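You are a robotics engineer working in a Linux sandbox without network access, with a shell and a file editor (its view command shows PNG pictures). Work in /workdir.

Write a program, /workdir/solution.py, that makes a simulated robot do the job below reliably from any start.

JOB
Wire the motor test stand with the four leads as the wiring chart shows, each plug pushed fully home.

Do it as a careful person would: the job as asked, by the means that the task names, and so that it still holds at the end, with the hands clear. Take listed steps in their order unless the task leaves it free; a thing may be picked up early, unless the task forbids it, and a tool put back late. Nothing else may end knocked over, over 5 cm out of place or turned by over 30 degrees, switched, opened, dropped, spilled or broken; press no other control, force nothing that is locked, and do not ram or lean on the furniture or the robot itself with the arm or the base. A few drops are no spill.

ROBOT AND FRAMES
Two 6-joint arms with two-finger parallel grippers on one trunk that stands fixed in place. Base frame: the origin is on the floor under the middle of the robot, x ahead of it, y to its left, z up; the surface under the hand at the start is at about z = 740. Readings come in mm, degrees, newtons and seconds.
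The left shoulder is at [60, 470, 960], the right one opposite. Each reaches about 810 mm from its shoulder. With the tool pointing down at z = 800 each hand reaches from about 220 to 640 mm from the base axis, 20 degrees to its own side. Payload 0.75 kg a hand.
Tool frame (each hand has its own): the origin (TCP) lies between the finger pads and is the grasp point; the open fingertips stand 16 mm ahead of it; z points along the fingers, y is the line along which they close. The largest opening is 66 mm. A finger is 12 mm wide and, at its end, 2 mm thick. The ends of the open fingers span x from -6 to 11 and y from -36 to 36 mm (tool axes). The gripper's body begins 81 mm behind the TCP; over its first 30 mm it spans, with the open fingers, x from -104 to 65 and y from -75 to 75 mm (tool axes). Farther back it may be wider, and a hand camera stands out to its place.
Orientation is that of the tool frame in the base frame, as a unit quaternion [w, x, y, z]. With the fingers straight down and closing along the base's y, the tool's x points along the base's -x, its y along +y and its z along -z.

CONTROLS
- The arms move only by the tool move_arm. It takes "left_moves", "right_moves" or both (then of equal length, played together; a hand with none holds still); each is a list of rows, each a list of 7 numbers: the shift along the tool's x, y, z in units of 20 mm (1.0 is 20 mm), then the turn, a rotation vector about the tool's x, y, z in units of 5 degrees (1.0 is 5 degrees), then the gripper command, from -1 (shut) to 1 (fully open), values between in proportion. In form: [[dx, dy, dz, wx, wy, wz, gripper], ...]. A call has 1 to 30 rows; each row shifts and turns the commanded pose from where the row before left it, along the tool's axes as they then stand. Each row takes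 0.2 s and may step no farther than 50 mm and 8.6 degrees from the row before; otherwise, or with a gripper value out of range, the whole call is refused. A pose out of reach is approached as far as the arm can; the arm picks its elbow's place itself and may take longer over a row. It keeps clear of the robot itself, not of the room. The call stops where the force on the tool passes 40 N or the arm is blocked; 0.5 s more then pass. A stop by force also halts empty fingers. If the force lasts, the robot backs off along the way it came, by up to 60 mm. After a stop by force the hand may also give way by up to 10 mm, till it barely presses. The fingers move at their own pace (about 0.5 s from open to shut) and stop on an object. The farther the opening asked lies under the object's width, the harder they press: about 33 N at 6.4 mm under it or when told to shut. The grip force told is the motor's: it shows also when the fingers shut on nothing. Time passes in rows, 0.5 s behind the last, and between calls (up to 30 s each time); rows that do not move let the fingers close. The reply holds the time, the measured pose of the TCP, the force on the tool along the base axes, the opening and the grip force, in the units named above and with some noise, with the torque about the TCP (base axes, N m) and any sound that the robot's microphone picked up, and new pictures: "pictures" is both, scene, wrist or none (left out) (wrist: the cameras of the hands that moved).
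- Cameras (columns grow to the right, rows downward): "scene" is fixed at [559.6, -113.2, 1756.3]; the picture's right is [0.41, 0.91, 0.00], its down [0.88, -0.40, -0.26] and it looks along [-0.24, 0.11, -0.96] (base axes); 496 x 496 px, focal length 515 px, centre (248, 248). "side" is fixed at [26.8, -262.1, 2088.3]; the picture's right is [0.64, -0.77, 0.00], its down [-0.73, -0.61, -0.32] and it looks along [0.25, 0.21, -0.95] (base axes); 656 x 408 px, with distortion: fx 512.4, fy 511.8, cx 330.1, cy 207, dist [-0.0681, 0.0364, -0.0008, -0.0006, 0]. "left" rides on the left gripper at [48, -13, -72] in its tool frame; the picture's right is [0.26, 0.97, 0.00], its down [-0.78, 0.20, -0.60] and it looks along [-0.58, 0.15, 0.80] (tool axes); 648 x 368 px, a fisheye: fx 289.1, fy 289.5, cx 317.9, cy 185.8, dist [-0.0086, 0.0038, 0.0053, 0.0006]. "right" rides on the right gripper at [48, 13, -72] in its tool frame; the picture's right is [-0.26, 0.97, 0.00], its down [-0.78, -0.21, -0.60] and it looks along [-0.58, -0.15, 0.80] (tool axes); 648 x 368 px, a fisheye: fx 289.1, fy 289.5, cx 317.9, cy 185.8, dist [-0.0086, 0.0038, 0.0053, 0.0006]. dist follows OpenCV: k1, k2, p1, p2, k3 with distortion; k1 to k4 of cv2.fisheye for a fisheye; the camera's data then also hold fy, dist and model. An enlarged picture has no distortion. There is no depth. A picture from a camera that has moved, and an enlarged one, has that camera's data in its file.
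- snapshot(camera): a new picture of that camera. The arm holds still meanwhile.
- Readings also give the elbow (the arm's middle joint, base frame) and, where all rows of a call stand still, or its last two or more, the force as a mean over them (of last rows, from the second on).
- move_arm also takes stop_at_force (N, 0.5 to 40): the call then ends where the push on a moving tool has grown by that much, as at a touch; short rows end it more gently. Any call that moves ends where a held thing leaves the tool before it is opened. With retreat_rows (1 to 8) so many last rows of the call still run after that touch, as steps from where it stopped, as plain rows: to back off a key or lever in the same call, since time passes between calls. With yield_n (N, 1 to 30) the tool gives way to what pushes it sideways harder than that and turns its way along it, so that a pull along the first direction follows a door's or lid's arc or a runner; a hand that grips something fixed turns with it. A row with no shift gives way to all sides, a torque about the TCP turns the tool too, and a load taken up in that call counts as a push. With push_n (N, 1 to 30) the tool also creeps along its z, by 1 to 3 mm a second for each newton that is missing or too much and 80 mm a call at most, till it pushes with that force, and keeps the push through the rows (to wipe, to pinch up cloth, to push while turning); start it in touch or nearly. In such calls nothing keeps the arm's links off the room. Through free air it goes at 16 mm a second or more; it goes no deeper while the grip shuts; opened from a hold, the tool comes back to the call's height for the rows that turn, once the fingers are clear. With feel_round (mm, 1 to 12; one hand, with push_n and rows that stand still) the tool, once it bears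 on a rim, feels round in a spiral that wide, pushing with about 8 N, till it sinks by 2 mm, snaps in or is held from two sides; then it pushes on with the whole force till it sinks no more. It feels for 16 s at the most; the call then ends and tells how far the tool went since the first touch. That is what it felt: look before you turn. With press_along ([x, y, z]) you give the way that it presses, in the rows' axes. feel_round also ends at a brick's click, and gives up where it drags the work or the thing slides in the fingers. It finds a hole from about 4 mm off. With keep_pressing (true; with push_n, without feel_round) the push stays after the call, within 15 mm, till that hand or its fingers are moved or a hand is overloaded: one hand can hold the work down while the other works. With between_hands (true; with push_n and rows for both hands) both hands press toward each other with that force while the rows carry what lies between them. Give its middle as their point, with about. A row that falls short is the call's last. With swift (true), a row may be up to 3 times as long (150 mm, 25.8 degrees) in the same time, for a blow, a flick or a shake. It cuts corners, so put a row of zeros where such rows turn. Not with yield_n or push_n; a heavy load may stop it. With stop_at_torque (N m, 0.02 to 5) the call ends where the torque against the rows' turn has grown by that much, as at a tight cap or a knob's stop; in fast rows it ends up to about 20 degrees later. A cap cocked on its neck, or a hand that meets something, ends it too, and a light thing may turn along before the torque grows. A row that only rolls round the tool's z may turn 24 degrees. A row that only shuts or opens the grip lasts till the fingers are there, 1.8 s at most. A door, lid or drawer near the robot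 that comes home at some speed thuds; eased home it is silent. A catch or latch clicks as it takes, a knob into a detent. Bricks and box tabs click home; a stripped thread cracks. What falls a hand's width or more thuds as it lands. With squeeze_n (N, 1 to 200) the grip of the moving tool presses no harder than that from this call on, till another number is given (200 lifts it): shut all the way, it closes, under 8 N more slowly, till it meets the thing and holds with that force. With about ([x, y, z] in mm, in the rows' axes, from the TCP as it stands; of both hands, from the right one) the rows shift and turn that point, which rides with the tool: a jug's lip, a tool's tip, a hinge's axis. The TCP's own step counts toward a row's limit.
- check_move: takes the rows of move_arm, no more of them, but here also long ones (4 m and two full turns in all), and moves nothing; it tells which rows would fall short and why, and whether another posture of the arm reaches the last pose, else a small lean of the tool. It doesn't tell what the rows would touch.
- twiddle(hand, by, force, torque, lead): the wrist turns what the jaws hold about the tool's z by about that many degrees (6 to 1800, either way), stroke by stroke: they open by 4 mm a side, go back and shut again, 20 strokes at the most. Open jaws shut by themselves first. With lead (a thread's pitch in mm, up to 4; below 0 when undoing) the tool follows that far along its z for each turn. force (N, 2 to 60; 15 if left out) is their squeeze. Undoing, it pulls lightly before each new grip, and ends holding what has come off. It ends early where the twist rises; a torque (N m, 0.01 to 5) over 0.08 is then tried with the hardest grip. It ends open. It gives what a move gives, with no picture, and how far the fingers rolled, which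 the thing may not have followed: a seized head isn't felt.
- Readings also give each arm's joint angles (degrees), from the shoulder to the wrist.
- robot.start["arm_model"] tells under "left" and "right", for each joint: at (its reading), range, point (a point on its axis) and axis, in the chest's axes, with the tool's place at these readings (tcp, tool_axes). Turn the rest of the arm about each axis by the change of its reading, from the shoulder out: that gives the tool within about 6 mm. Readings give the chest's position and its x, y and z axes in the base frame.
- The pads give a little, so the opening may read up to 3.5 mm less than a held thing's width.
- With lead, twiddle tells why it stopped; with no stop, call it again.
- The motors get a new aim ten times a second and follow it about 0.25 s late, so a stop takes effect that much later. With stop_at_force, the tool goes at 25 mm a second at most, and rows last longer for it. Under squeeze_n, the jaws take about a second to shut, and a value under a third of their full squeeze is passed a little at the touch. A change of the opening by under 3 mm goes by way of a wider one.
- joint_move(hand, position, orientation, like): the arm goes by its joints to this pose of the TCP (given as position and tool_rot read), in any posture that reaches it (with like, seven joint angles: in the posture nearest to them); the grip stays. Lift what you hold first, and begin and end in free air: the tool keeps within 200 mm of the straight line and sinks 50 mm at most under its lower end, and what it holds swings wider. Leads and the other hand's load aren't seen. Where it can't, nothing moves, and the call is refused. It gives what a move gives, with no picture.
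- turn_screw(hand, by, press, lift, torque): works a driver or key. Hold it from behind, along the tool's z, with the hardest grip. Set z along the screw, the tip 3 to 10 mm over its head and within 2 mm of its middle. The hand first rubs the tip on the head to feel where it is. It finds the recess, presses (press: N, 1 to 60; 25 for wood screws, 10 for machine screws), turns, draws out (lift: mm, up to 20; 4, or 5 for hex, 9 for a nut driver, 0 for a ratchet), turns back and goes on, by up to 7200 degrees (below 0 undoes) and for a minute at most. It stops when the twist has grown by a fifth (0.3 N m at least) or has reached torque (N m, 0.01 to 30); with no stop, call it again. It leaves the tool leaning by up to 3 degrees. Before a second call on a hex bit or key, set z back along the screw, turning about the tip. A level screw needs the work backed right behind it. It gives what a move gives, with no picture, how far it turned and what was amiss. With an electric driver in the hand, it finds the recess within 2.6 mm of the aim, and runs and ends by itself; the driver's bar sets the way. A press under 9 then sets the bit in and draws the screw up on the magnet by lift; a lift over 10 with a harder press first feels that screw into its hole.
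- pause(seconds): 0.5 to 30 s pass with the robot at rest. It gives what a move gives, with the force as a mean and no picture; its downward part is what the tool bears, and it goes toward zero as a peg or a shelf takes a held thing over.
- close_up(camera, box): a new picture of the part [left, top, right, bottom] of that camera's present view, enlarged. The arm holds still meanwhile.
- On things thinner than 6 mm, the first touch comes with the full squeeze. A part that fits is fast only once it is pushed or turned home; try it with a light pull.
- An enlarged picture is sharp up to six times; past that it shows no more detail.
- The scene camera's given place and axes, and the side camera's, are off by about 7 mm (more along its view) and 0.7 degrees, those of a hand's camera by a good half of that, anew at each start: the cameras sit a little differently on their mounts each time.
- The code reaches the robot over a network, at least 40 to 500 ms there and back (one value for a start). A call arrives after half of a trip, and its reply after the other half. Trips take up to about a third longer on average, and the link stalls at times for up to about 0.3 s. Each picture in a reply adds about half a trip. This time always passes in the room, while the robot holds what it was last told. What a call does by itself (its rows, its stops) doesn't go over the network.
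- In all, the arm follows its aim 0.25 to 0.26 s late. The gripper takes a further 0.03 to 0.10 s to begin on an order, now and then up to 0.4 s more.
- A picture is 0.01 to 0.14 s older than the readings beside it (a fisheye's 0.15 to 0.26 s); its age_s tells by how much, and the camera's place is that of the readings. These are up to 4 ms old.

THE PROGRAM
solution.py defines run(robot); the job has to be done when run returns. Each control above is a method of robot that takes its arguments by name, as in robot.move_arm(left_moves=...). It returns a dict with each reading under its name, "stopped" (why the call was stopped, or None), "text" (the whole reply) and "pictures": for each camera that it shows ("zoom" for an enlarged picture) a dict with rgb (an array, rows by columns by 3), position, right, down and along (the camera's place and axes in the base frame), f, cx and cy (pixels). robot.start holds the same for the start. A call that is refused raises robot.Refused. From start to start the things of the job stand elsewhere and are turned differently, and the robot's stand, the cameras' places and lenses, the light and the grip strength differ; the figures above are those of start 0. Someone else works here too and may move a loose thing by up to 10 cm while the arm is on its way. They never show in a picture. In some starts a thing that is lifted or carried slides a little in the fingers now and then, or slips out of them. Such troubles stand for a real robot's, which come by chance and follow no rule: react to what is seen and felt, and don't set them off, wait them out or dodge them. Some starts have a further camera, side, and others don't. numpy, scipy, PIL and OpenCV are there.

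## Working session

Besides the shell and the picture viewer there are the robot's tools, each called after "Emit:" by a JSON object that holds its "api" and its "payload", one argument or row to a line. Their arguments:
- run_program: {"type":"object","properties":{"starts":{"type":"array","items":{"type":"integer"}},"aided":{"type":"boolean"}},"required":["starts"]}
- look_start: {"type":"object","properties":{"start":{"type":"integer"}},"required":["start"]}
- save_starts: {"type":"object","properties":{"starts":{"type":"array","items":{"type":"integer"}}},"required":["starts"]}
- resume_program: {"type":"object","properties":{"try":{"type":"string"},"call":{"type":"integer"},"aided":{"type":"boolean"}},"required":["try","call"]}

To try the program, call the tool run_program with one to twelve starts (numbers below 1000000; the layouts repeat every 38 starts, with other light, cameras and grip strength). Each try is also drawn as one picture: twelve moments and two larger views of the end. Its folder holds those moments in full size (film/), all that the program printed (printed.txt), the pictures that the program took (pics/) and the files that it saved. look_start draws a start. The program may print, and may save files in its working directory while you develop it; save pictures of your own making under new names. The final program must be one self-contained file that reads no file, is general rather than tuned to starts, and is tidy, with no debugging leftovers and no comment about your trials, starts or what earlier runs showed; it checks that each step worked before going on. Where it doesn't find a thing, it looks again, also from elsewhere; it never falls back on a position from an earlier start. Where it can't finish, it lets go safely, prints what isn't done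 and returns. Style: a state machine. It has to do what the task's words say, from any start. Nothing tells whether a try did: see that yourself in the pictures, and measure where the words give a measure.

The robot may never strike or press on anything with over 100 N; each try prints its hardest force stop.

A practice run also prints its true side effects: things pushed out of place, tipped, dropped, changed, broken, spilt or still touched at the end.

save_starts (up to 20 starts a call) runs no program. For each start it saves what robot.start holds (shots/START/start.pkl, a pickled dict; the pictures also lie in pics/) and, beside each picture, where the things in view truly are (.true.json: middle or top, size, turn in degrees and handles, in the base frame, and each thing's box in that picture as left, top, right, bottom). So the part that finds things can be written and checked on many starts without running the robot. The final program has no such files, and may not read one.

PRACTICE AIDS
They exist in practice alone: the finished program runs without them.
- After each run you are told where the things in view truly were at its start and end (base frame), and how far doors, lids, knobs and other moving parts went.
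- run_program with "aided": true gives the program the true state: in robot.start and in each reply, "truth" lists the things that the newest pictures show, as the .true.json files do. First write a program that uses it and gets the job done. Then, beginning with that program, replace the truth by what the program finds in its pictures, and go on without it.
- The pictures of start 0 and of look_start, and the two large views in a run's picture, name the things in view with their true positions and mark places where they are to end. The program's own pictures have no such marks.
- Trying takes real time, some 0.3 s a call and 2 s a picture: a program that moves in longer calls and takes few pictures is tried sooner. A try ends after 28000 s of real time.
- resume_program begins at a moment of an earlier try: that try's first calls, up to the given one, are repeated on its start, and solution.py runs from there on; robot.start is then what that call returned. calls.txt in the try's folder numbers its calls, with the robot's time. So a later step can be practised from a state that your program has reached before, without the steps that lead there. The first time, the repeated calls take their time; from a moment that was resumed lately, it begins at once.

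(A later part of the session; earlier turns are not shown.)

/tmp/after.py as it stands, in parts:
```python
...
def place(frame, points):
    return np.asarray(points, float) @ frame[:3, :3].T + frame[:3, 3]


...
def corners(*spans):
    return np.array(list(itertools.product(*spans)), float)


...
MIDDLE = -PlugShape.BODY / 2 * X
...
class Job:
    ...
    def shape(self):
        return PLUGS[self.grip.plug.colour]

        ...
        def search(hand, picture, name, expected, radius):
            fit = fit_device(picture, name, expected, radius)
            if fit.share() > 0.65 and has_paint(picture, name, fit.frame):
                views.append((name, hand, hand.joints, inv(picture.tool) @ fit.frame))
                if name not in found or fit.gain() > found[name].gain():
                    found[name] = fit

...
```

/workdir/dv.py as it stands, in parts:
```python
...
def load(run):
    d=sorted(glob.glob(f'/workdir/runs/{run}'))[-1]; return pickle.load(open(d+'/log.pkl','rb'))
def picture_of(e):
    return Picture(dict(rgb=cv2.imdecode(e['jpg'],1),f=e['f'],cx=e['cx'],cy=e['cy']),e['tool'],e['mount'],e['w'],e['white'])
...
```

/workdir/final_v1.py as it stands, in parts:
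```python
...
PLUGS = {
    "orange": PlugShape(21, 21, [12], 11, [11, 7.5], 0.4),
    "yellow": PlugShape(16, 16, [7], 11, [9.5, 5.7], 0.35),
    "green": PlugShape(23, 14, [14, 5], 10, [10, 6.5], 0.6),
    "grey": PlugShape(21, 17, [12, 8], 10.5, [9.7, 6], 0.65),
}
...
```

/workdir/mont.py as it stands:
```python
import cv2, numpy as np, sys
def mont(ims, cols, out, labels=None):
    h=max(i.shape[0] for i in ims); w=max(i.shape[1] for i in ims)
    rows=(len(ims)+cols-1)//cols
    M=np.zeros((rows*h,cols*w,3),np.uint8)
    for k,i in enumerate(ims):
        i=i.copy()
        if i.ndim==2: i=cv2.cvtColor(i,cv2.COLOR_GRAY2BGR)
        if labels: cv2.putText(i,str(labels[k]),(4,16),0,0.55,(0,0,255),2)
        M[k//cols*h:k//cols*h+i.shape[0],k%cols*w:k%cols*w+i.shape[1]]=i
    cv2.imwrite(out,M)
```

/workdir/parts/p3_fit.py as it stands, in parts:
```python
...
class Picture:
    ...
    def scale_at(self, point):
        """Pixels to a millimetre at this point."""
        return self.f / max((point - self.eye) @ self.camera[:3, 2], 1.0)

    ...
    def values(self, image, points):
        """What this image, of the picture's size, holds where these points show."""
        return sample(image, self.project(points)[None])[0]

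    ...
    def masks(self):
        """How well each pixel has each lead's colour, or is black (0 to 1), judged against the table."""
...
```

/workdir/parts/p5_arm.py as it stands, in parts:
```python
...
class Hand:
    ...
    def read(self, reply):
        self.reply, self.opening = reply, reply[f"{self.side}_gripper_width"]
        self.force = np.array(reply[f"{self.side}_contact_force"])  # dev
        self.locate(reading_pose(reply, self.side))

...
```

View /workdir/v/a.png

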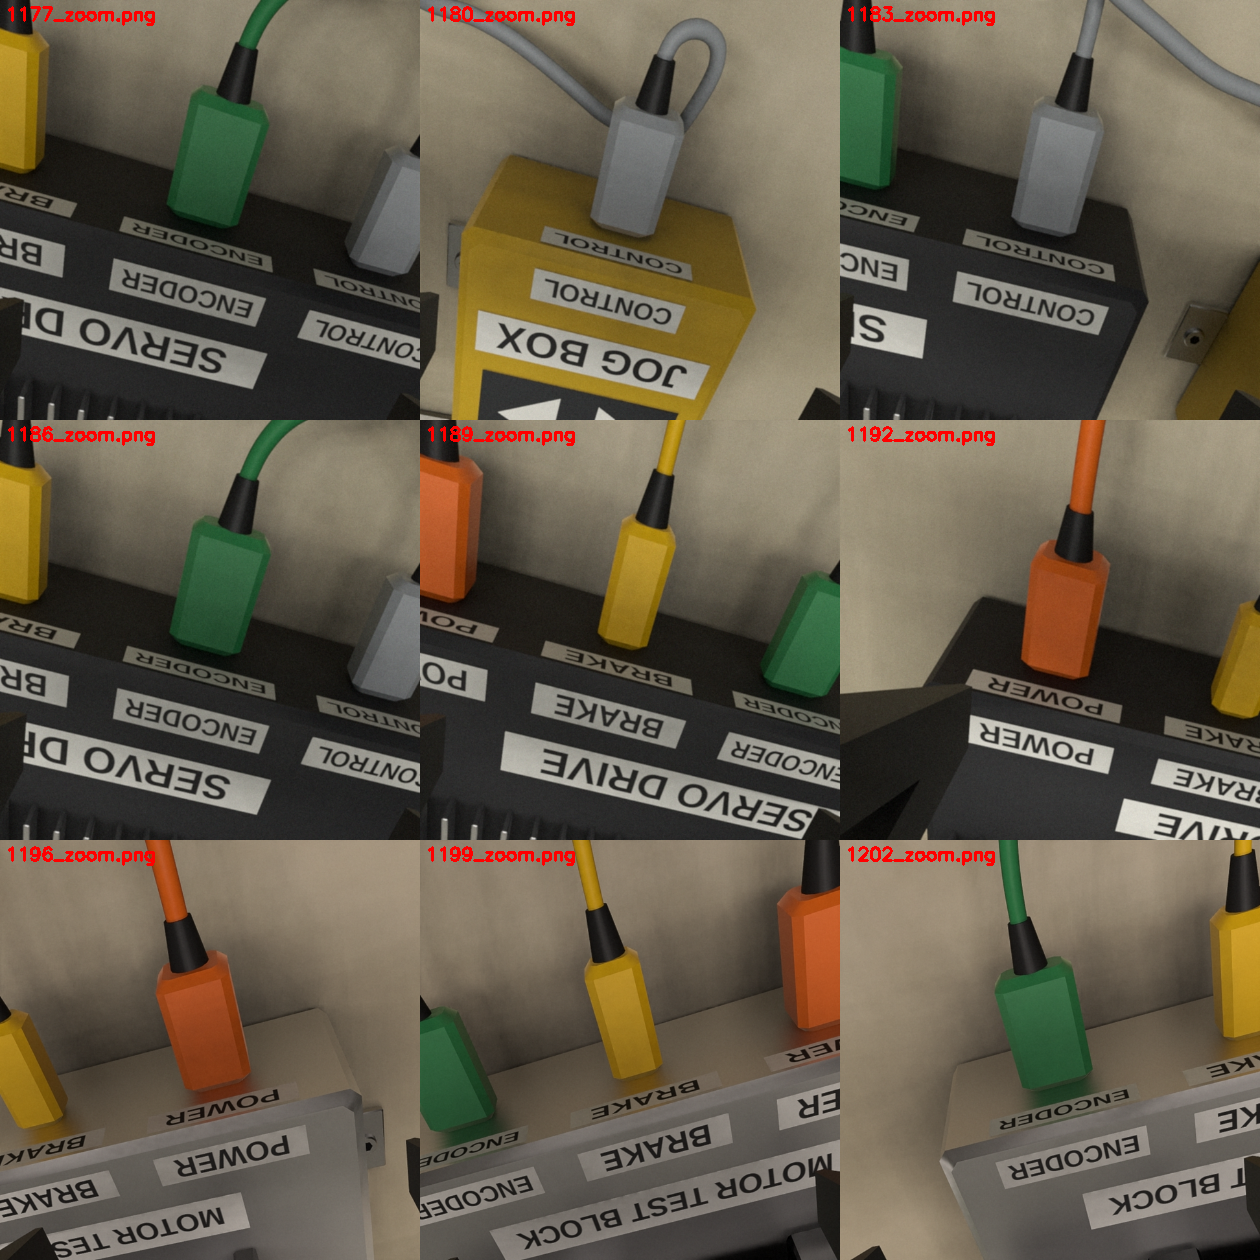

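Emit:
{"api": "run_program", "payload": {
  "starts": [244,245,246,247,248,249,250,251]
}}

```text
start 244: the program ran to its end; ended at 661 s after 621 calls; force stops 0; side effects: none; picture: runs/045_start244/film.png
truly, at the start (base frame, mm): orange lead middle [424.0, -51.0, 745.0]; orange plug middle [428.0, 152.0, 750.0], turned -2.0 degrees; orange plug middle [416.0, -253.0, 750.0], turned 178.0 degrees; grey lead middle [422.0, 70.0, 747.0]; grey plug middle [440.0, 248.0, 748.0], turned -18.0 degrees; grey plug middle [443.0, -111.0, 749.0], turned -170.0 degrees; yellow lead middle [289.0, -165.0, 743.0]; yellow plug middle [258.0, 86.0, 748.0], turned 7.0 degrees; yellow plug middle [318.0, -416.0, 748.0], turned -173.0 degrees; green lead middle [290.0, 33.0, 743.0]; green plug middle [221.0, 337.0, 747.0], turned 13.0 degrees; green plug middle [359.0, -272.0, 747.0], turned -167.0 degrees; wiring chart middle [718.0, 59.0, 873.0], turned -87.0 degrees
truly, at the end (base frame, mm): orange lead middle [362.0, -75.0, 762.0]; orange plug middle [469.0, 5.0, 776.0], turned -90.0 degrees; orange plug middle [469.0, -155.0, 776.0], turned -90.0 degrees; grey lead middle [371.0, 251.0, 760.0]; grey plug middle [468.0, 320.0, 776.0], turned -90.0 degrees; grey plug middle [468.0, 185.0, 776.0], turned -90.0 degrees; yellow lead middle [351.0, -76.0, 756.0]; yellow plug middle [469.0, 65.0, 776.0], turned -90.0 degrees; yellow plug middle [469.0, -215.0, 776.0], turned -90.0 degrees; green lead middle [337.0, -78.0, 755.0]; green plug middle [468.0, 125.0, 776.0], turned -90.0 degrees; green plug middle [469.0, -275.0, 776.0], turned -90.0 degrees
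All eight plugs are home.

start 245: the program ran to its end; ended at 870 s after 652 calls; force stops 0; side effects: none; picture: runs/045_start245/film.png
truly, at the start (base frame, mm): orange lead middle [475.0, -70.0, 745.0]; orange plug middle [478.0, 133.0, 750.0], turned -1.0 degrees; orange plug middle [470.0, -273.0, 750.0], turned 179.0 degrees; grey lead middle [431.0, 235.0, 748.0]; grey plug middle [401.0, 415.0, 748.0], turned 5.0 degrees; grey plug middle [463.0, 56.0, 753.0], turned -169.0 degrees; yellow lead middle [394.0, 17.0, 743.0]; yellow plug middle [459.0, 262.0, 748.0], turned -15.0 degrees; yellow plug middle [325.0, -226.0, 748.0], turned 165.0 degrees; green lead middle [369.0, 130.0, 744.0]; green plug middle [337.0, 441.0, 747.0], turned 5.0 degrees; green plug middle [392.0, -181.0, 747.0], turned -179.0 degrees; wiring chart middle [776.0, 67.0, 873.0], turned -91.0 degrees
truly, at the end (base frame, mm): orange lead middle [412.0, -25.0, 762.0]; orange plug middle [519.0, 55.0, 776.0], turned -90.0 degrees; orange plug middle [519.0, -105.0, 776.0], turned -89.0 degrees; grey lead middle [421.0, 300.0, 757.0]; grey plug middle [518.0, 370.0, 776.0], turned -90.0 degrees; grey plug middle [518.0, 235.0, 776.0], turned -90.0 degrees; yellow lead middle [403.0, -26.0, 756.0]; yellow plug middle [519.0, 115.0, 776.0], turned -90.0 degrees; yellow plug middle [519.0, -165.0, 776.0], turned -90.0 degrees; green lead middle [395.0, -18.0, 754.0]; green plug middle [518.0, 175.0, 776.0], turned -90.0 degrees; green plug middle [519.0, -225.0, 776.0], turned -90.0 degrees
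All eight plugs are home.

start 246: the program ran to its end; ended at 784 s after 624 calls; force stops 0; side effects: none; picture: runs/045_start246/film.png
truly, at the start (base frame, mm): orange lead middle [456.0, -91.0, 745.0]; orange plug middle [442.0, 112.0, 750.0], turned 4.0 degrees; orange plug middle [468.0, -293.0, 750.0], turned -176.0 degrees; grey lead middle [412.0, 189.0, 746.0]; grey plug middle [258.0, 224.0, 748.0], turned 104.0 degrees; grey plug middle [486.0, 42.0, 748.0], turned -167.0 degrees; yellow lead middle [387.0, 12.0, 743.0]; yellow plug middle [455.0, 256.0, 748.0], turned -13.0 degrees; yellow plug middle [330.0, -234.0, 748.0], turned 169.0 degrees; green lead middle [397.0, 150.0, 744.0]; green plug middle [384.0, 462.0, 747.0], turned 2.0 degrees; green plug middle [412.0, -162.0, 747.0], turned -177.0 degrees; wiring chart middle [770.0, 81.0, 873.0], turned -91.0 degrees
truly, at the end (base frame, mm): orange lead middle [411.0, -25.0, 765.0]; orange plug middle [519.0, 55.0, 776.0], turned -90.0 degrees; orange plug middle [519.0, -105.0, 776.0], turned -90.0 degrees; grey lead middle [440.0, 292.0, 759.0]; grey plug middle [519.0, 370.0, 776.0], turned -90.0 degrees; grey plug middle [518.0, 235.0, 776.0], turned 90.0 degrees; yellow lead middle [408.0, -22.0, 756.0]; yellow plug middle [519.0, 115.0, 776.0], turned -90.0 degrees; yellow plug middle [519.0, -165.0, 776.0], turned -10.0 degrees; green lead middle [396.0, -20.0, 754.0]; green plug middle [518.0, 175.0, 776.0], turned -90.0 degrees; green plug middle [518.0, -225.0, 776.0], turned -90.0 degrees
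All eight plugs are home.

start 247: the program ran to its end; ended at 706 s after 598 calls; force stops 0; side effects: none; picture: runs/045_start247/film.png
truly, at the start (base frame, mm): orange lead middle [392.0, -78.0, 745.0]; orange plug middle [404.0, 125.0, 750.0], turned -4.0 degrees; orange plug middle [376.0, -280.0, 750.0], turned 176.0 degrees; grey lead middle [405.0, 191.0, 744.0]; grey plug middle [363.0, 369.0, 748.0], turned 13.0 degrees; grey plug middle [444.0, 13.0, 748.0], turned -167.0 degrees; yellow lead middle [311.0, -151.0, 743.0]; yellow plug middle [316.0, 102.0, 748.0], turned -2.0 degrees; yellow plug middle [303.0, -404.0, 748.0], turned 178.0 degrees; green lead middle [327.0, 77.0, 743.0]; green plug middle [320.0, 390.0, 747.0], turned 1.0 degrees; green plug middle [331.0, -235.0, 747.0], turned -179.0 degrees
truly, at the end (base frame, mm): orange lead middle [362.0, -75.0, 762.0]; orange plug middle [469.0, 5.0, 776.0], turned -90.0 degrees; orange plug middle [469.0, -155.0, 776.0], turned -89.0 degrees; grey lead middle [371.0, 251.0, 760.0]; grey plug middle [468.0, 320.0, 776.0], turned -90.0 degrees; grey plug middle [468.0, 185.0, 776.0], turned -90.0 degrees; yellow lead middle [352.0, -75.0, 756.0]; yellow plug middle [469.0, 65.0, 776.0], turned -90.0 degrees; yellow plug middle [469.0, -215.0, 776.0], turned -90.0 degrees; green lead middle [338.0, -73.0, 754.0]; green plug middle [468.0, 125.0, 776.0], turned -90.0 degrees; green plug middle [469.0, -275.0, 776.0], turned -90.0 degrees
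All eight plugs are home.

start 248: the program ran to its end; ended at 867 s after 734 calls; force stops 0; side effects: none; picture: runs/045_start248/film.png
truly, at the start (base frame, mm): orange lead middle [486.0, -180.0, 745.0]; orange plug middle [492.0, 23.0, 750.0], turned -2.0 degrees; orange plug middle [477.0, -383.0, 750.0], turned 178.0 degrees; grey lead middle [468.0, 252.0, 744.0]; grey plug middle [503.0, 431.0, 748.0], turned -11.0 degrees; grey plug middle [435.0, 72.0, 748.0], turned 170.0 degrees; yellow lead middle [447.0, -44.0, 743.0]; yellow plug middle [477.0, 207.0, 748.0], turned -8.0 degrees; yellow plug middle [414.0, -295.0, 748.0], turned 173.0 degrees; green lead middle [325.0, -71.0, 743.0]; green plug middle [352.0, 241.0, 747.0], turned -5.0 degrees; green plug middle [294.0, -382.0, 747.0], turned 175.0 degrees; wiring chart middle [772.0, 89.0, 873.0], turned -87.0 degrees
truly, at the end (base frame, mm): orange lead middle [412.0, -76.0, 762.0]; orange plug middle [519.0, 5.0, 776.0], turned -90.0 degrees; orange plug middle [519.0, -155.0, 776.0], turned -89.0 degrees; grey lead middle [422.0, 254.0, 760.0]; grey plug middle [518.0, 320.0, 776.0], turned -90.0 degrees; grey plug middle [518.0, 185.0, 776.0], turned -90.0 degrees; yellow lead middle [401.0, -74.0, 756.0]; yellow plug middle [519.0, 65.0, 776.0], turned -90.0 degrees; yellow plug middle [519.0, -215.0, 776.0], turned -90.0 degrees; green lead middle [387.0, -73.0, 755.0]; green plug middle [518.0, 125.0, 776.0], turned -90.0 degrees; green plug middle [519.0, -275.0, 776.0], turned -90.0 degrees
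All eight plugs are home.

start 249: the program ran to its end; ended at 720 s after 537 calls; force stops 0; side effects: none; picture: runs/045_start249/film.png
truly, at the start (base frame, mm): orange lead middle [377.0, -104.0, 747.0]; orange plug middle [416.0, 96.0, 750.0], turned -11.0 degrees; orange plug middle [338.0, -303.0, 750.0], turned 171.0 degrees; grey lead middle [372.0, 248.0, 744.0]; grey plug middle [441.0, 417.0, 748.0], turned -21.0 degrees; grey plug middle [284.0, 89.0, 748.0], turned 148.0 degrees; yellow lead middle [258.0, -93.0, 743.0]; yellow plug middle [256.0, 160.0, 748.0], turned 0.0 degrees; yellow plug middle [258.0, -346.0, 748.0], turned -180.0 degrees; green lead middle [355.0, -58.0, 743.0]; green plug middle [294.0, 249.0, 747.0], turned 11.0 degrees; green plug middle [416.0, -364.0, 747.0], turned -169.0 degrees; wiring chart middle [723.0, 14.0, 873.0], turned -92.0 degrees
truly, at the end (base frame, mm): orange lead middle [362.0, -75.0, 763.0]; orange plug middle [469.0, 5.0, 776.0], turned -90.0 degrees; orange plug middle [469.0, -155.0, 776.0], turned -90.0 degrees; grey lead middle [370.0, 254.0, 763.0]; grey plug middle [468.0, 320.0, 776.0], turned -90.0 degrees; grey plug middle [469.0, 185.0, 776.0], turned -90.0 degrees; yellow lead middle [351.0, -74.0, 758.0]; yellow plug middle [469.0, 65.0, 776.0], turned -90.0 degrees; yellow plug middle [469.0, -215.0, 776.0], turned -90.0 degrees; green lead middle [344.0, -79.0, 754.0]; green plug middle [468.0, 125.0, 776.0], turned -90.0 degrees; green plug middle [468.0, -275.0, 776.0], turned -90.0 degrees
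All eight plugs are home.

start 250: the program ran to its end; ended at 1072 s after 908 calls; force stops 1, the hardest at 40 N; side effects: none; picture: runs/045_start250/film.png
truly, at the start (base frame, mm): orange lead middle [391.0, -149.0, 745.0]; orange plug middle [416.0, 53.0, 750.0], turned -7.0 degrees; orange plug middle [364.0, -350.0, 750.0], turned 173.0 degrees; grey lead middle [374.0, 81.0, 744.0]; grey plug middle [429.0, 255.0, 748.0], turned -18.0 degrees; grey plug middle [315.0, -92.0, 749.0], turned 161.0 degrees; yellow lead middle [265.0, -57.0, 743.0]; yellow plug middle [345.0, 183.0, 748.0], turned -21.0 degrees; yellow plug middle [200.0, -301.0, 748.0], turned 167.0 degrees; green lead middle [325.0, 70.0, 743.0]; green plug middle [301.0, 382.0, 747.0], turned 4.0 degrees; green plug middle [344.0, -242.0, 747.0], turned -177.0 degrees
truly, at the end (base frame, mm): orange lead middle [362.0, -76.0, 762.0]; orange plug middle [469.0, 5.0, 776.0], turned -90.0 degrees; orange plug middle [469.0, -155.0, 776.0], turned -89.0 degrees; grey lead middle [348.0, 149.0, 765.0]; grey plug middle [251.0, 204.0, 753.0], turned -158.0 degrees; grey plug middle [468.0, 185.0, 776.0], turned -89.0 degrees; yellow lead middle [351.0, -70.0, 757.0]; yellow plug middle [469.0, 65.0, 776.0], turned -90.0 degrees; yellow plug middle [469.0, -215.0, 776.0], turned -90.0 degrees; green lead middle [341.0, -74.0, 755.0]; green plug middle [468.0, 125.0, 776.0], turned -90.0 degrees; green plug middle [468.0, -275.0, 776.0], turned -90.0 degrees
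Not done: the grey plug is not home in the jog box.

start 251: the program ran to its end; ended at 1047 s after 835 calls; force stops 0; side effects: none; picture: runs/045_start251/film.png
truly, at the start (base frame, mm): orange lead middle [321.0, -61.0, 745.0]; orange plug middle [322.0, 142.0, 750.0], turned 0.0 degrees; orange plug middle [322.0, -265.0, 750.0], turned -179.0 degrees; grey lead middle [353.0, 83.0, 744.0]; grey plug middle [367.0, 265.0, 748.0], turned -5.0 degrees; grey plug middle [339.0, -99.0, 748.0], turned 177.0 degrees; yellow lead middle [238.0, -105.0, 743.0]; yellow plug middle [280.0, 144.0, 748.0], turned -9.0 degrees; yellow plug middle [196.0, -355.0, 748.0], turned 173.0 degrees; green lead middle [220.0, 83.0, 744.0]; green plug middle [279.0, 386.0, 747.0], turned -5.0 degrees; green plug middle [237.0, -215.0, 750.0], turned -157.0 degrees; wiring chart middle [735.0, 13.0, 873.0], turned -91.0 degrees
truly, at the end (base frame, mm): orange lead middle [362.0, -75.0, 762.0]; orange plug middle [469.0, 5.0, 776.0], turned -90.0 degrees; orange plug middle [469.0, -155.0, 776.0], turned -90.0 degrees; grey lead middle [370.0, 253.0, 763.0]; grey plug middle [468.0, 320.0, 776.0], turned -90.0 degrees; grey plug middle [468.0, 185.0, 776.0], turned -90.0 degrees; yellow lead middle [422.0, -131.0, 783.0]; yellow plug middle [469.0, 65.0, 776.0], turned -90.0 degrees; yellow plug middle [469.0, -215.0, 776.0], turned -90.0 degrees; green lead middle [337.0, -73.0, 754.0]; green plug middle [468.0, 125.0, 776.0], turned -90.0 degrees; green plug middle [468.0, -275.0, 776.0], turned -90.0 degrees
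All eight plugs are home.
```

View /workdir/runs/045_start250/film.png

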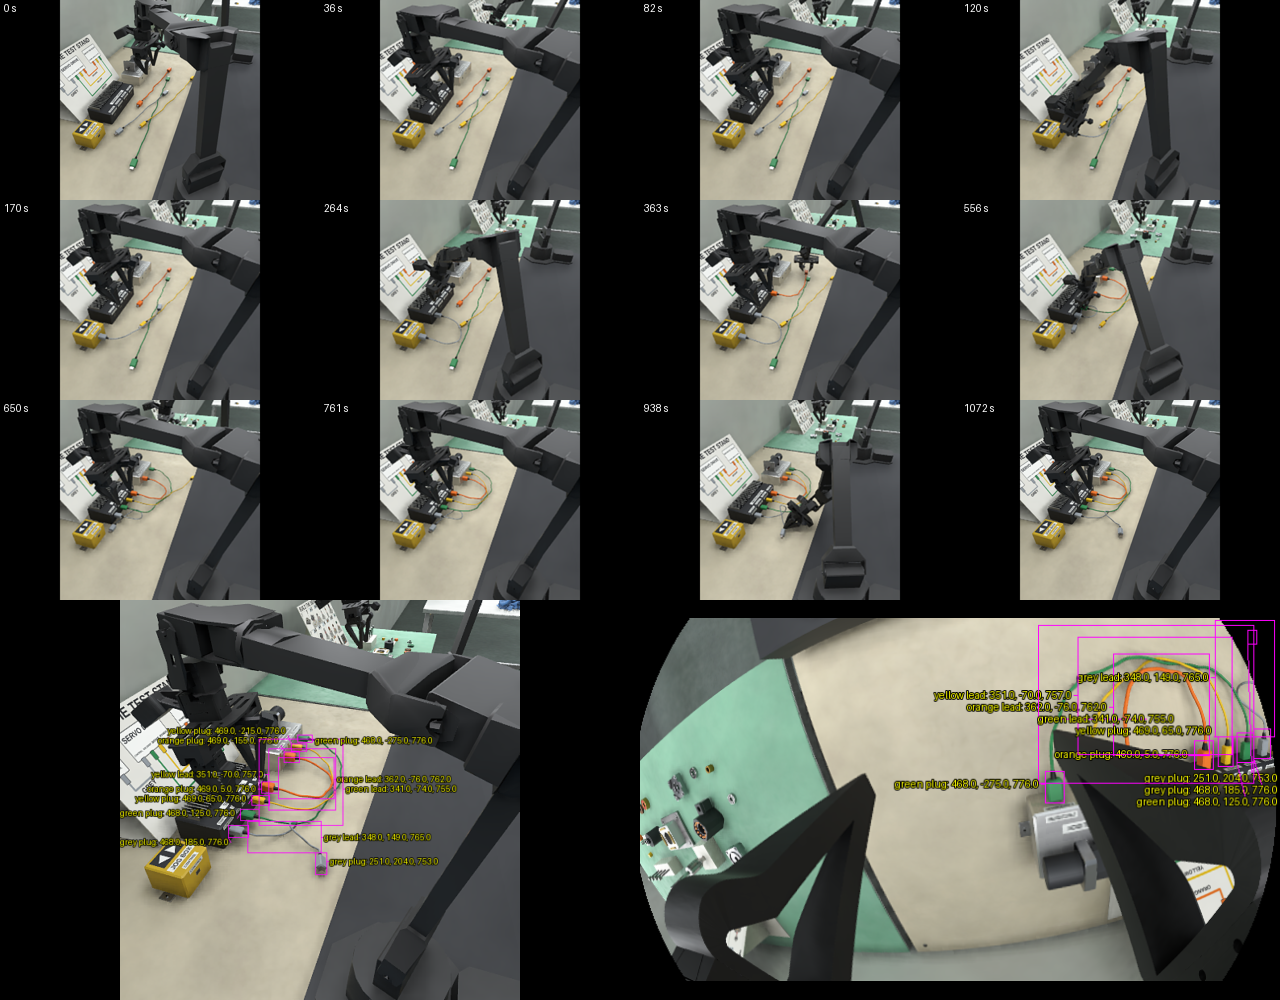

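```bash
cd /workdir && awk '$3=="s" && $4!="pause" && $4!="close_up" && $4!="move_arm"' runs/045_start250/calls.txt | head; grep -i "stop" runs/045_start250/calls.txt | head; ls runs/045_start250/pics/*.png | wc -l; cat e9.py | head -30
```

```text
519 574.8 s joint_move
613 682.5 s joint_move
867 1018.6 s joint_move
240
CAP[0]=700
_post=Job.postponement
Job.postponement=lambda s,g: _post(s,g)-50*(g.plug.colour=='grey')
_ch=Job.choose
def choose(s):
    if all(k.home for k in s.stand.pair('grey')): raise Cap
    return _ch(s)
Job.choose=choose
_r0=run
def run(robot):
    robot.pause(seconds=1)
    a=robot.snapshot(camera='left'); b=robot.snapshot(camera='right')
    robot.start={**robot.start,**robot.pause(seconds=1),'pictures':{**a['pictures'],**b['pictures']}}
    _r0(robot)
_sv=Job.survey
_first=[1]
def survey(s):
    if _first:
        _first.clear()
        for k in s.stand.pair('grey'): s.inspect(k)
        s.plugs=[]
    return _sv(s)
Job.survey=survey
```

```bash
cd /workdir && cat > sheet.py <<'EOF'
import glob,cv2,numpy as np,os,sys
run,a,b,step,size=sys.argv[1],*map(int,sys.argv[2:6])
fs=sorted(glob.glob(f'runs/{run}/pics/*_zoom.png'),key=lambda f:int(os.path.basename(f).split('_')[0]))
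fs=[f for f in fs if a<=int(os.path.basename(f).split('_')[0])<=b][::step]
ims=[cv2.putText(cv2.resize(cv2.imread(f),(size,size),interpolation=cv2.INTER_AREA),os.path.basename(f).split('_')[0],(3,14),0,.5,(0,0,255),2) for f in fs]
n=1280//size
ims+=[ims[0]*0]*(-len(ims)%n)
cv2.imwrite('v/a.png',np.vstack([np.hstack(ims[i:i+n]) for i in range(0,len(ims),n)]))
print(len(fs))
EOF
python sheet.py 045_start250 790 960 1 180
```

```text
23
```

View /workdir/v/a.png

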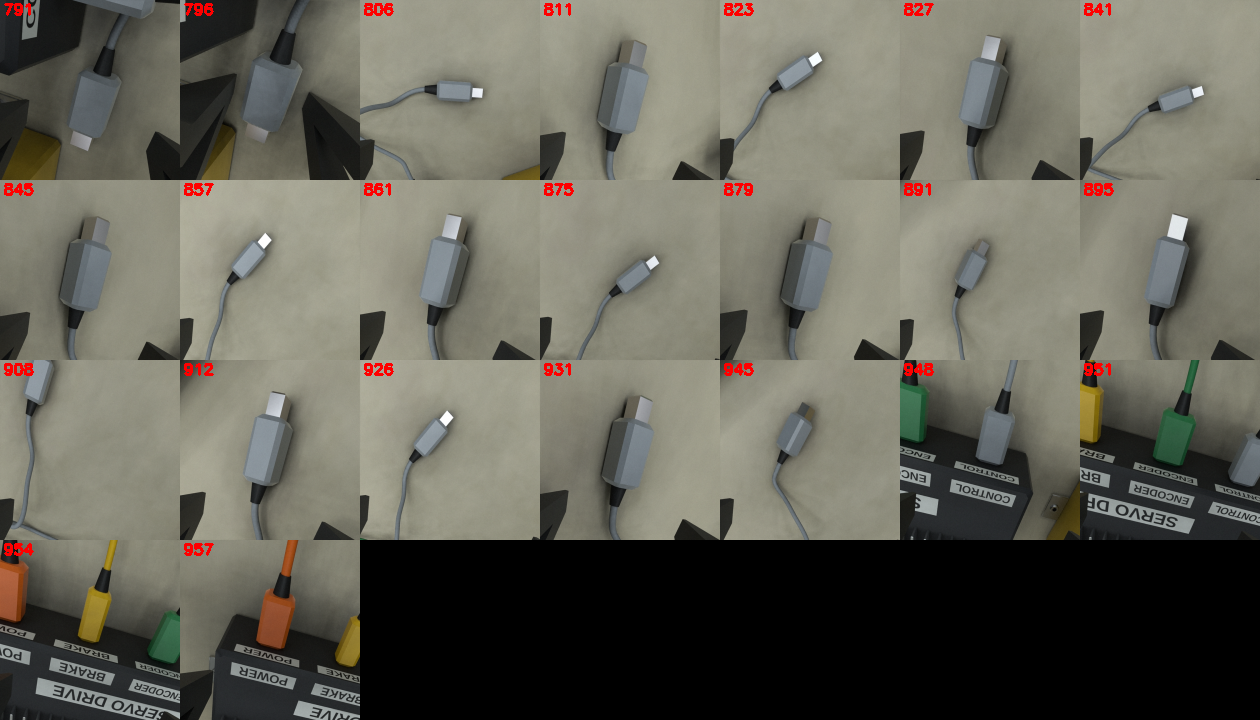

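```bash
cd /workdir && python - <<'EOF'
import cv2,numpy as np,glob
ims=[]
for run,ks in (('045_start250',('06','07','08')),('044_start242',('08','09','10'))):
    row=[]
    for k in ks:
        im=cv2.imread(glob.glob(f'runs/{run}/film/{k}_*')[0]); h,w=im.shape[:2]
        row.append(cv2.resize(im[int(h*.38):int(h*.9),int(w*.08):int(w*.68)],(426,370),interpolation=cv2.INTER_CUBIC))
    ims.append(np.hstack(row))
cv2.imwrite('v/a.png',np.vstack(ims))
EOF
```

```text
(no output)
```

View /workdir/v/a.png

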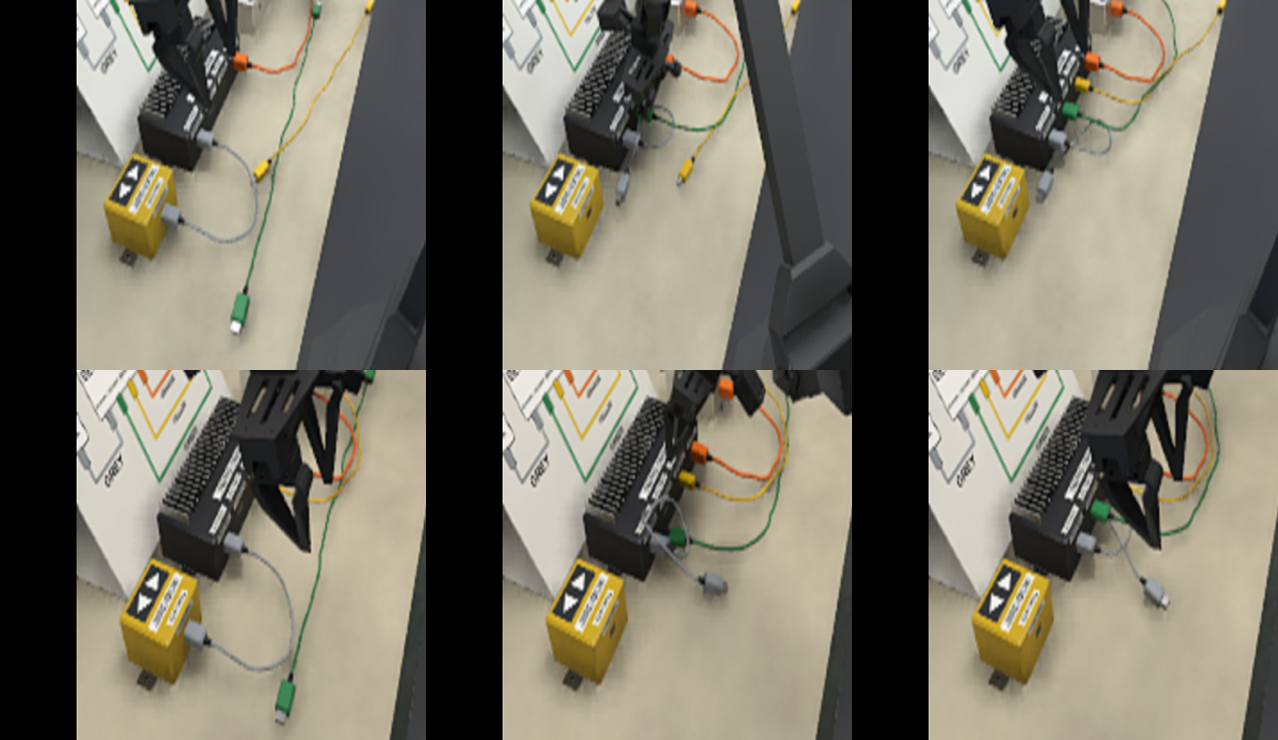

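```bash
cd /workdir && awk '$2>480 && $2<560' runs/045_start250/calls.txt | awk '$4=="close_up"{printf "%s(%s) ",$1,$2}'; python sheet.py 045_start250 470 545 1 210
```

```text
435(481.6) 438(484.3) 442(488.5) 445(491.0) 448(494.4) 451(496.9) 455(501.3) 459(508.8) 464(514.1) 469(523.7) 472(529.1) 476(532.4) 479(535.3) 482(538.1) 485(540.8) 488(543.6) 491(546.4) 494(549.1) 497(551.9) 500(554.6) 503(557.4) 22
```

View /workdir/v/a.png

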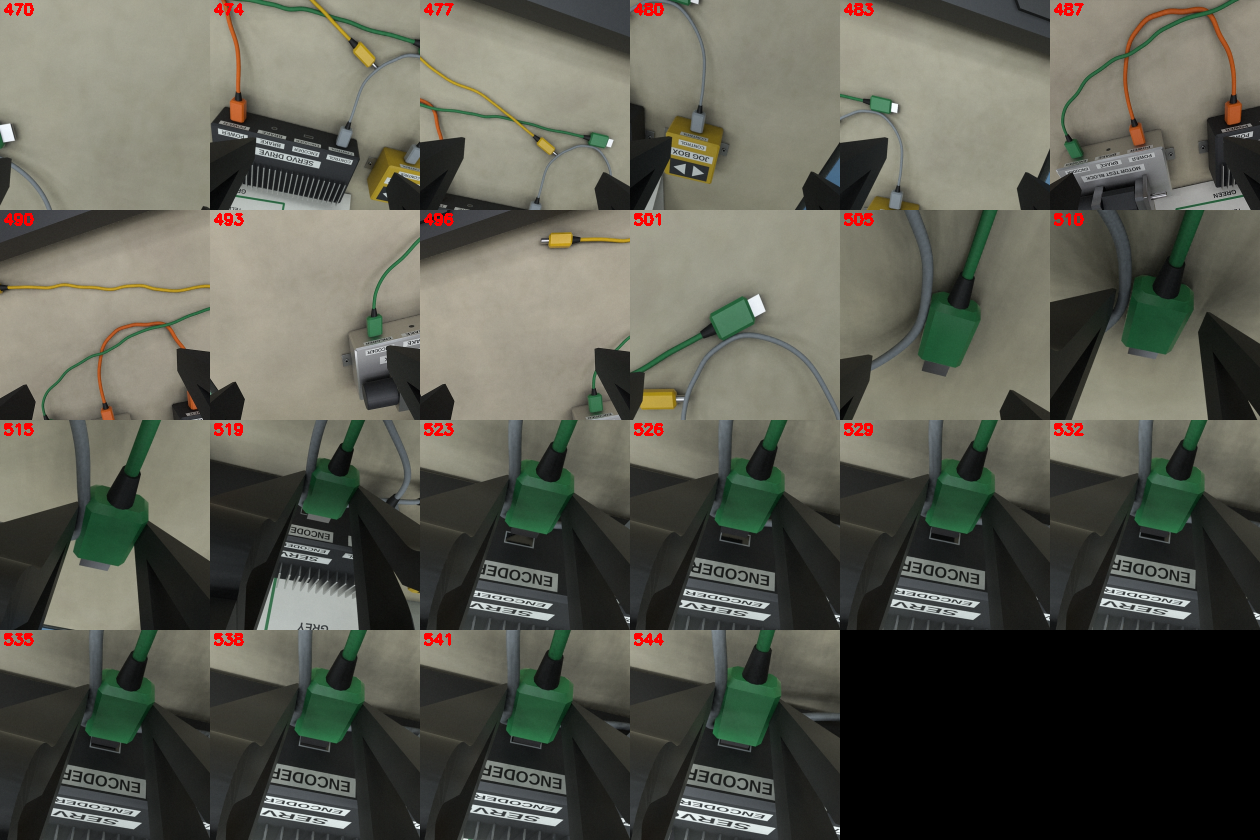

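```bash
cd /workdir && cat dv.py | head -20; ls -d runs/0[34]*/log.pkl | wc -l; cat > t19.py <<'EOF'
import sys,glob,pickle,re,numpy as np,cv2
from multiprocessing import Pool
sys.path.insert(0,'/workdir')
from final_v1 import *
def one(run):
    try: LOG,_=pickle.load(open(run+'/log.pkl','rb'))
    except Exception: return []
    out=[];last=None
    for i,e in enumerate(LOG):
        for tag,fr,sh in e['fits']:
            if tag.split()[0] in PLUGS: last=tag.split()[0]
            if tag=='held' and last: out.append((run,i,last,e,fr,sh))
    return out
if __name__=='__main__':
    runs=sorted(r for r in glob.glob('runs/0*') if 28<=int(r[5:8])<=42)
    al=[x for r in runs for x in one(r)]
    print(len(runs),len(al)); pickle.dump(al,open('held.pkl','wb'))
EOF
python t19.py; nproc
```

```text
import pickle,sys,glob,time
for f in sorted(glob.glob('/workdir/parts/p[0-9]*.py')): exec(compile(open(f).read(),f,'exec'))
from mont import mont
from scipy.optimize import least_squares
np.set_printoptions(precision=2,suppress=True,linewidth=160)
def campose(c):
    T=np.eye(4); T[:3,:3]=Rotation.from_matrix(np.array([c['right'],c['down'],c['along']]).T).as_matrix(); T[:3,3]=c['position']; return T
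def toolpose(c):
    T=np.eye(4); T[:3,:3]=c['R']; T[:3,3]=c['p']; return T
def draw(pic,marks,conf=None,size=648,im=None):
    if im is None: im=(255*(pic.rgb[...,::-1]/255)**.8).astype(np.uint8).copy()
    for i,p in enumerate(marks.pixels):
        cv2.circle(im,(int(p[0]*16),int(p[1]*16)),int(18*(648/size)**.7),(0,255,0) if conf is None or conf[i]>.5 else (0,0,255),-1,cv2.LINE_AA,4)
    return cv2.resize(im,(size,size),interpolation=cv2.INTER_AREA)
def load(run):
    d=sorted(glob.glob(f'/workdir/runs/{run}'))[-1]; return pickle.load(open(d+'/log.pkl','rb'))
def picture_of(e):
    return Picture(dict(rgb=cv2.imdecode(e['jpg'],1),f=e['f'],cx=e['cx'],cy=e['cy']),e['tool'],e['mount'],e['w'],e['white'])
def true_plugs(k):
    import json
48
58 344
2
```

```bash
cd /workdir && cat > t20.py <<'EOF'
exec(open('dv.py').read())
al=pickle.load(open('held.pkl','rb'))
RAD={'orange':4.5,'yellow':2.8,'green':3.2,'grey':3.1}
def score(pic,colour,fr):
    sh=PLUGS[colour]; scale=pic.scale_at(place(fr,MIDDLE))
    pts=place(fr,corners(np.arange(-40,-4,2),[s*(sh.width/2+d) for s in(-1,1) for d in(0,2,4)],[-sh.height/2]))
    res={}
    for c in PLUGS:
        if c==colour: continue
        dt=cv2.distanceTransform((pic.masks[c]>0.5).astype(np.uint8),cv2.DIST_L2,5)/scale
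        res[c]=np.sort(pic.values(dt,pts))[-3]
    c=max(res,key=lambda c:res[c]/RAD[c]); return res[c]/RAD[c],c,res[c]
out=[]
for k,(run,i,colour,e,fr,sh) in enumerate(al):
    pic=picture_of(e); out.append((*score(pic,colour,fr),k))
out.sort(reverse=True)
pickle.dump(out,open('held_scores.pkl','wb'))
print(np.round([o[0] for o in out[:60]],2))
ims=[]
for s,c,r,k in out[:32]:
    run,i,colour,e,fr,sh=al[k]
    im=cv2.resize(cv2.imdecode(e['jpg'],1)[...,::-1],(160,160),interpolation=cv2.INTER_AREA)
    ims.append(cv2.putText(np.ascontiguousarray(im),f'{k} {c[:4]} {s:.2f}',(2,12),0,.45,(0,0,255),1))
cv2.imwrite('v/a.png',np.vstack([np.hstack(ims[i:i+8]) for i in range(0,32,8)]))
EOF
time python t20.py
```

```text
[1.99 1.84 1.69 1.53 1.43 1.43 1.25 1.22 1.04 1.02 0.92 0.8  0.78 0.75 0.71 0.64 0.58 0.53 0.46 0.43 0.38 0.38 0.37 0.36 0.36 0.35 0.35 0.35 0.34 0.34 0.33
 0.32 0.31 0.31 0.31 0.3  0.3  0.29 0.29 0.27 0.26 0.25 0.24 0.24 0.24 0.23 0.23 0.23 0.21 0.21 0.2  0.2  0.18 0.17 0.16 0.16 0.15 0.15 0.13 0.08]
real	0m24.966s
user	0m23.070s
sys	0m1.190s
```

View /workdir/v/a.png

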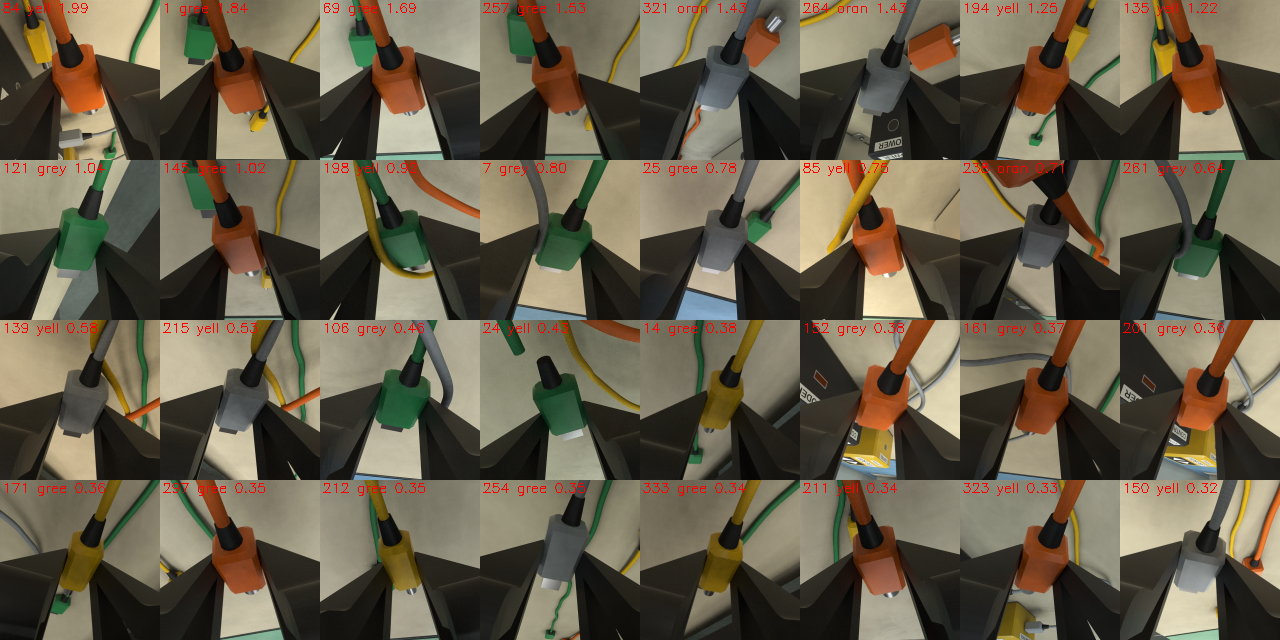

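```bash
cd /workdir && cat > t21.py <<'EOF'
exec(open('dv.py').read())
import re
al=pickle.load(open('held.pkl','rb'))
rows=[]
for k in (7,261,106,198,85):
    run,i,colour,e,fr,sh=al[k]
    L=open(run+'/log.txt').read().split('\n')
    j=next(n for n,l in enumerate(L) if l.startswith(f'  [{i}] held'))
    plan=[l for l in L[:j] if l.startswith('  PLAN')][-1]
    w=[l for l in L[:j] if ' w ' in l][-1]
    nxt=[l.split()[1] for l in L[j:] if l.startswith('STATE')][:7]
    print(k,run[5:],i,plan.strip()[5:],re.search(r' w [\d.]+',w).group(0),nxt)
    LOG,_=pickle.load(open(run+'/log.pkl','rb'))
    rows.append(np.vstack([cv2.resize(cv2.imdecode(LOG[n]['jpg'],1)[...,::-1],(200,200),interpolation=cv2.INTER_AREA) for n in range(i-3,i+1)]))
cv2.imwrite('v/a.png',np.hstack(rows))
EOF
python t21.py
```

```text
7 030_start14 173 green [363. 268. 742.] -> servo t0f0 left direct st -22 op 37 dep -1.2 roll 0 tilt 20 yaw 0 hind 4.6 cost 6.8 post 0.3 close  w 24.3 ['carry', 'align', 'push', 'release', 'choose', 'check', 'choose']
261 041_start128 159 green [363. 268. 744.] -> servo t0f0 left direct st -22 op 37 dep -1.2 roll 0 tilt 20 yaw 0 hind 5.3 cost 7.5 post 0.7 close  w 21.8 ['carry', 'align', 'push', 'withdraw', 'align', 'push', 'release']
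106 031_start30 146 green [404. 201. 745.] -> servo t0f0 left direct st -17 op 37 dep 3.3 roll 0 tilt 20 yaw 0 hind 0.4 cost 0.4 post -2.8 close  w 22.0 ['carry', 'align', 'push', 'release', 'choose', 'check', 'finish']
198 036_start99 185 green [ 353. -188.  745.] -> motor t0f0 right direct st -22 op 37 dep 3.3 roll 0 tilt 20 yaw 0 hind 21.6 cost 22.1 post 0.7 close  w 21.8 ['carry', 'align', 'push', 'withdraw', 'align', 'push', 'release']
85 031_start28 89 orange [ 415. -295.  749.] -> motor t0f0 right direct st -13 op 35 dep 6.8 roll 0 tilt 20 yaw 0 hind 0.0 cost 0.4 post -2.8 close  w 19.9 ['carry', 'align', 'push', 'release', 'choose', 'approach', 'choose']
```

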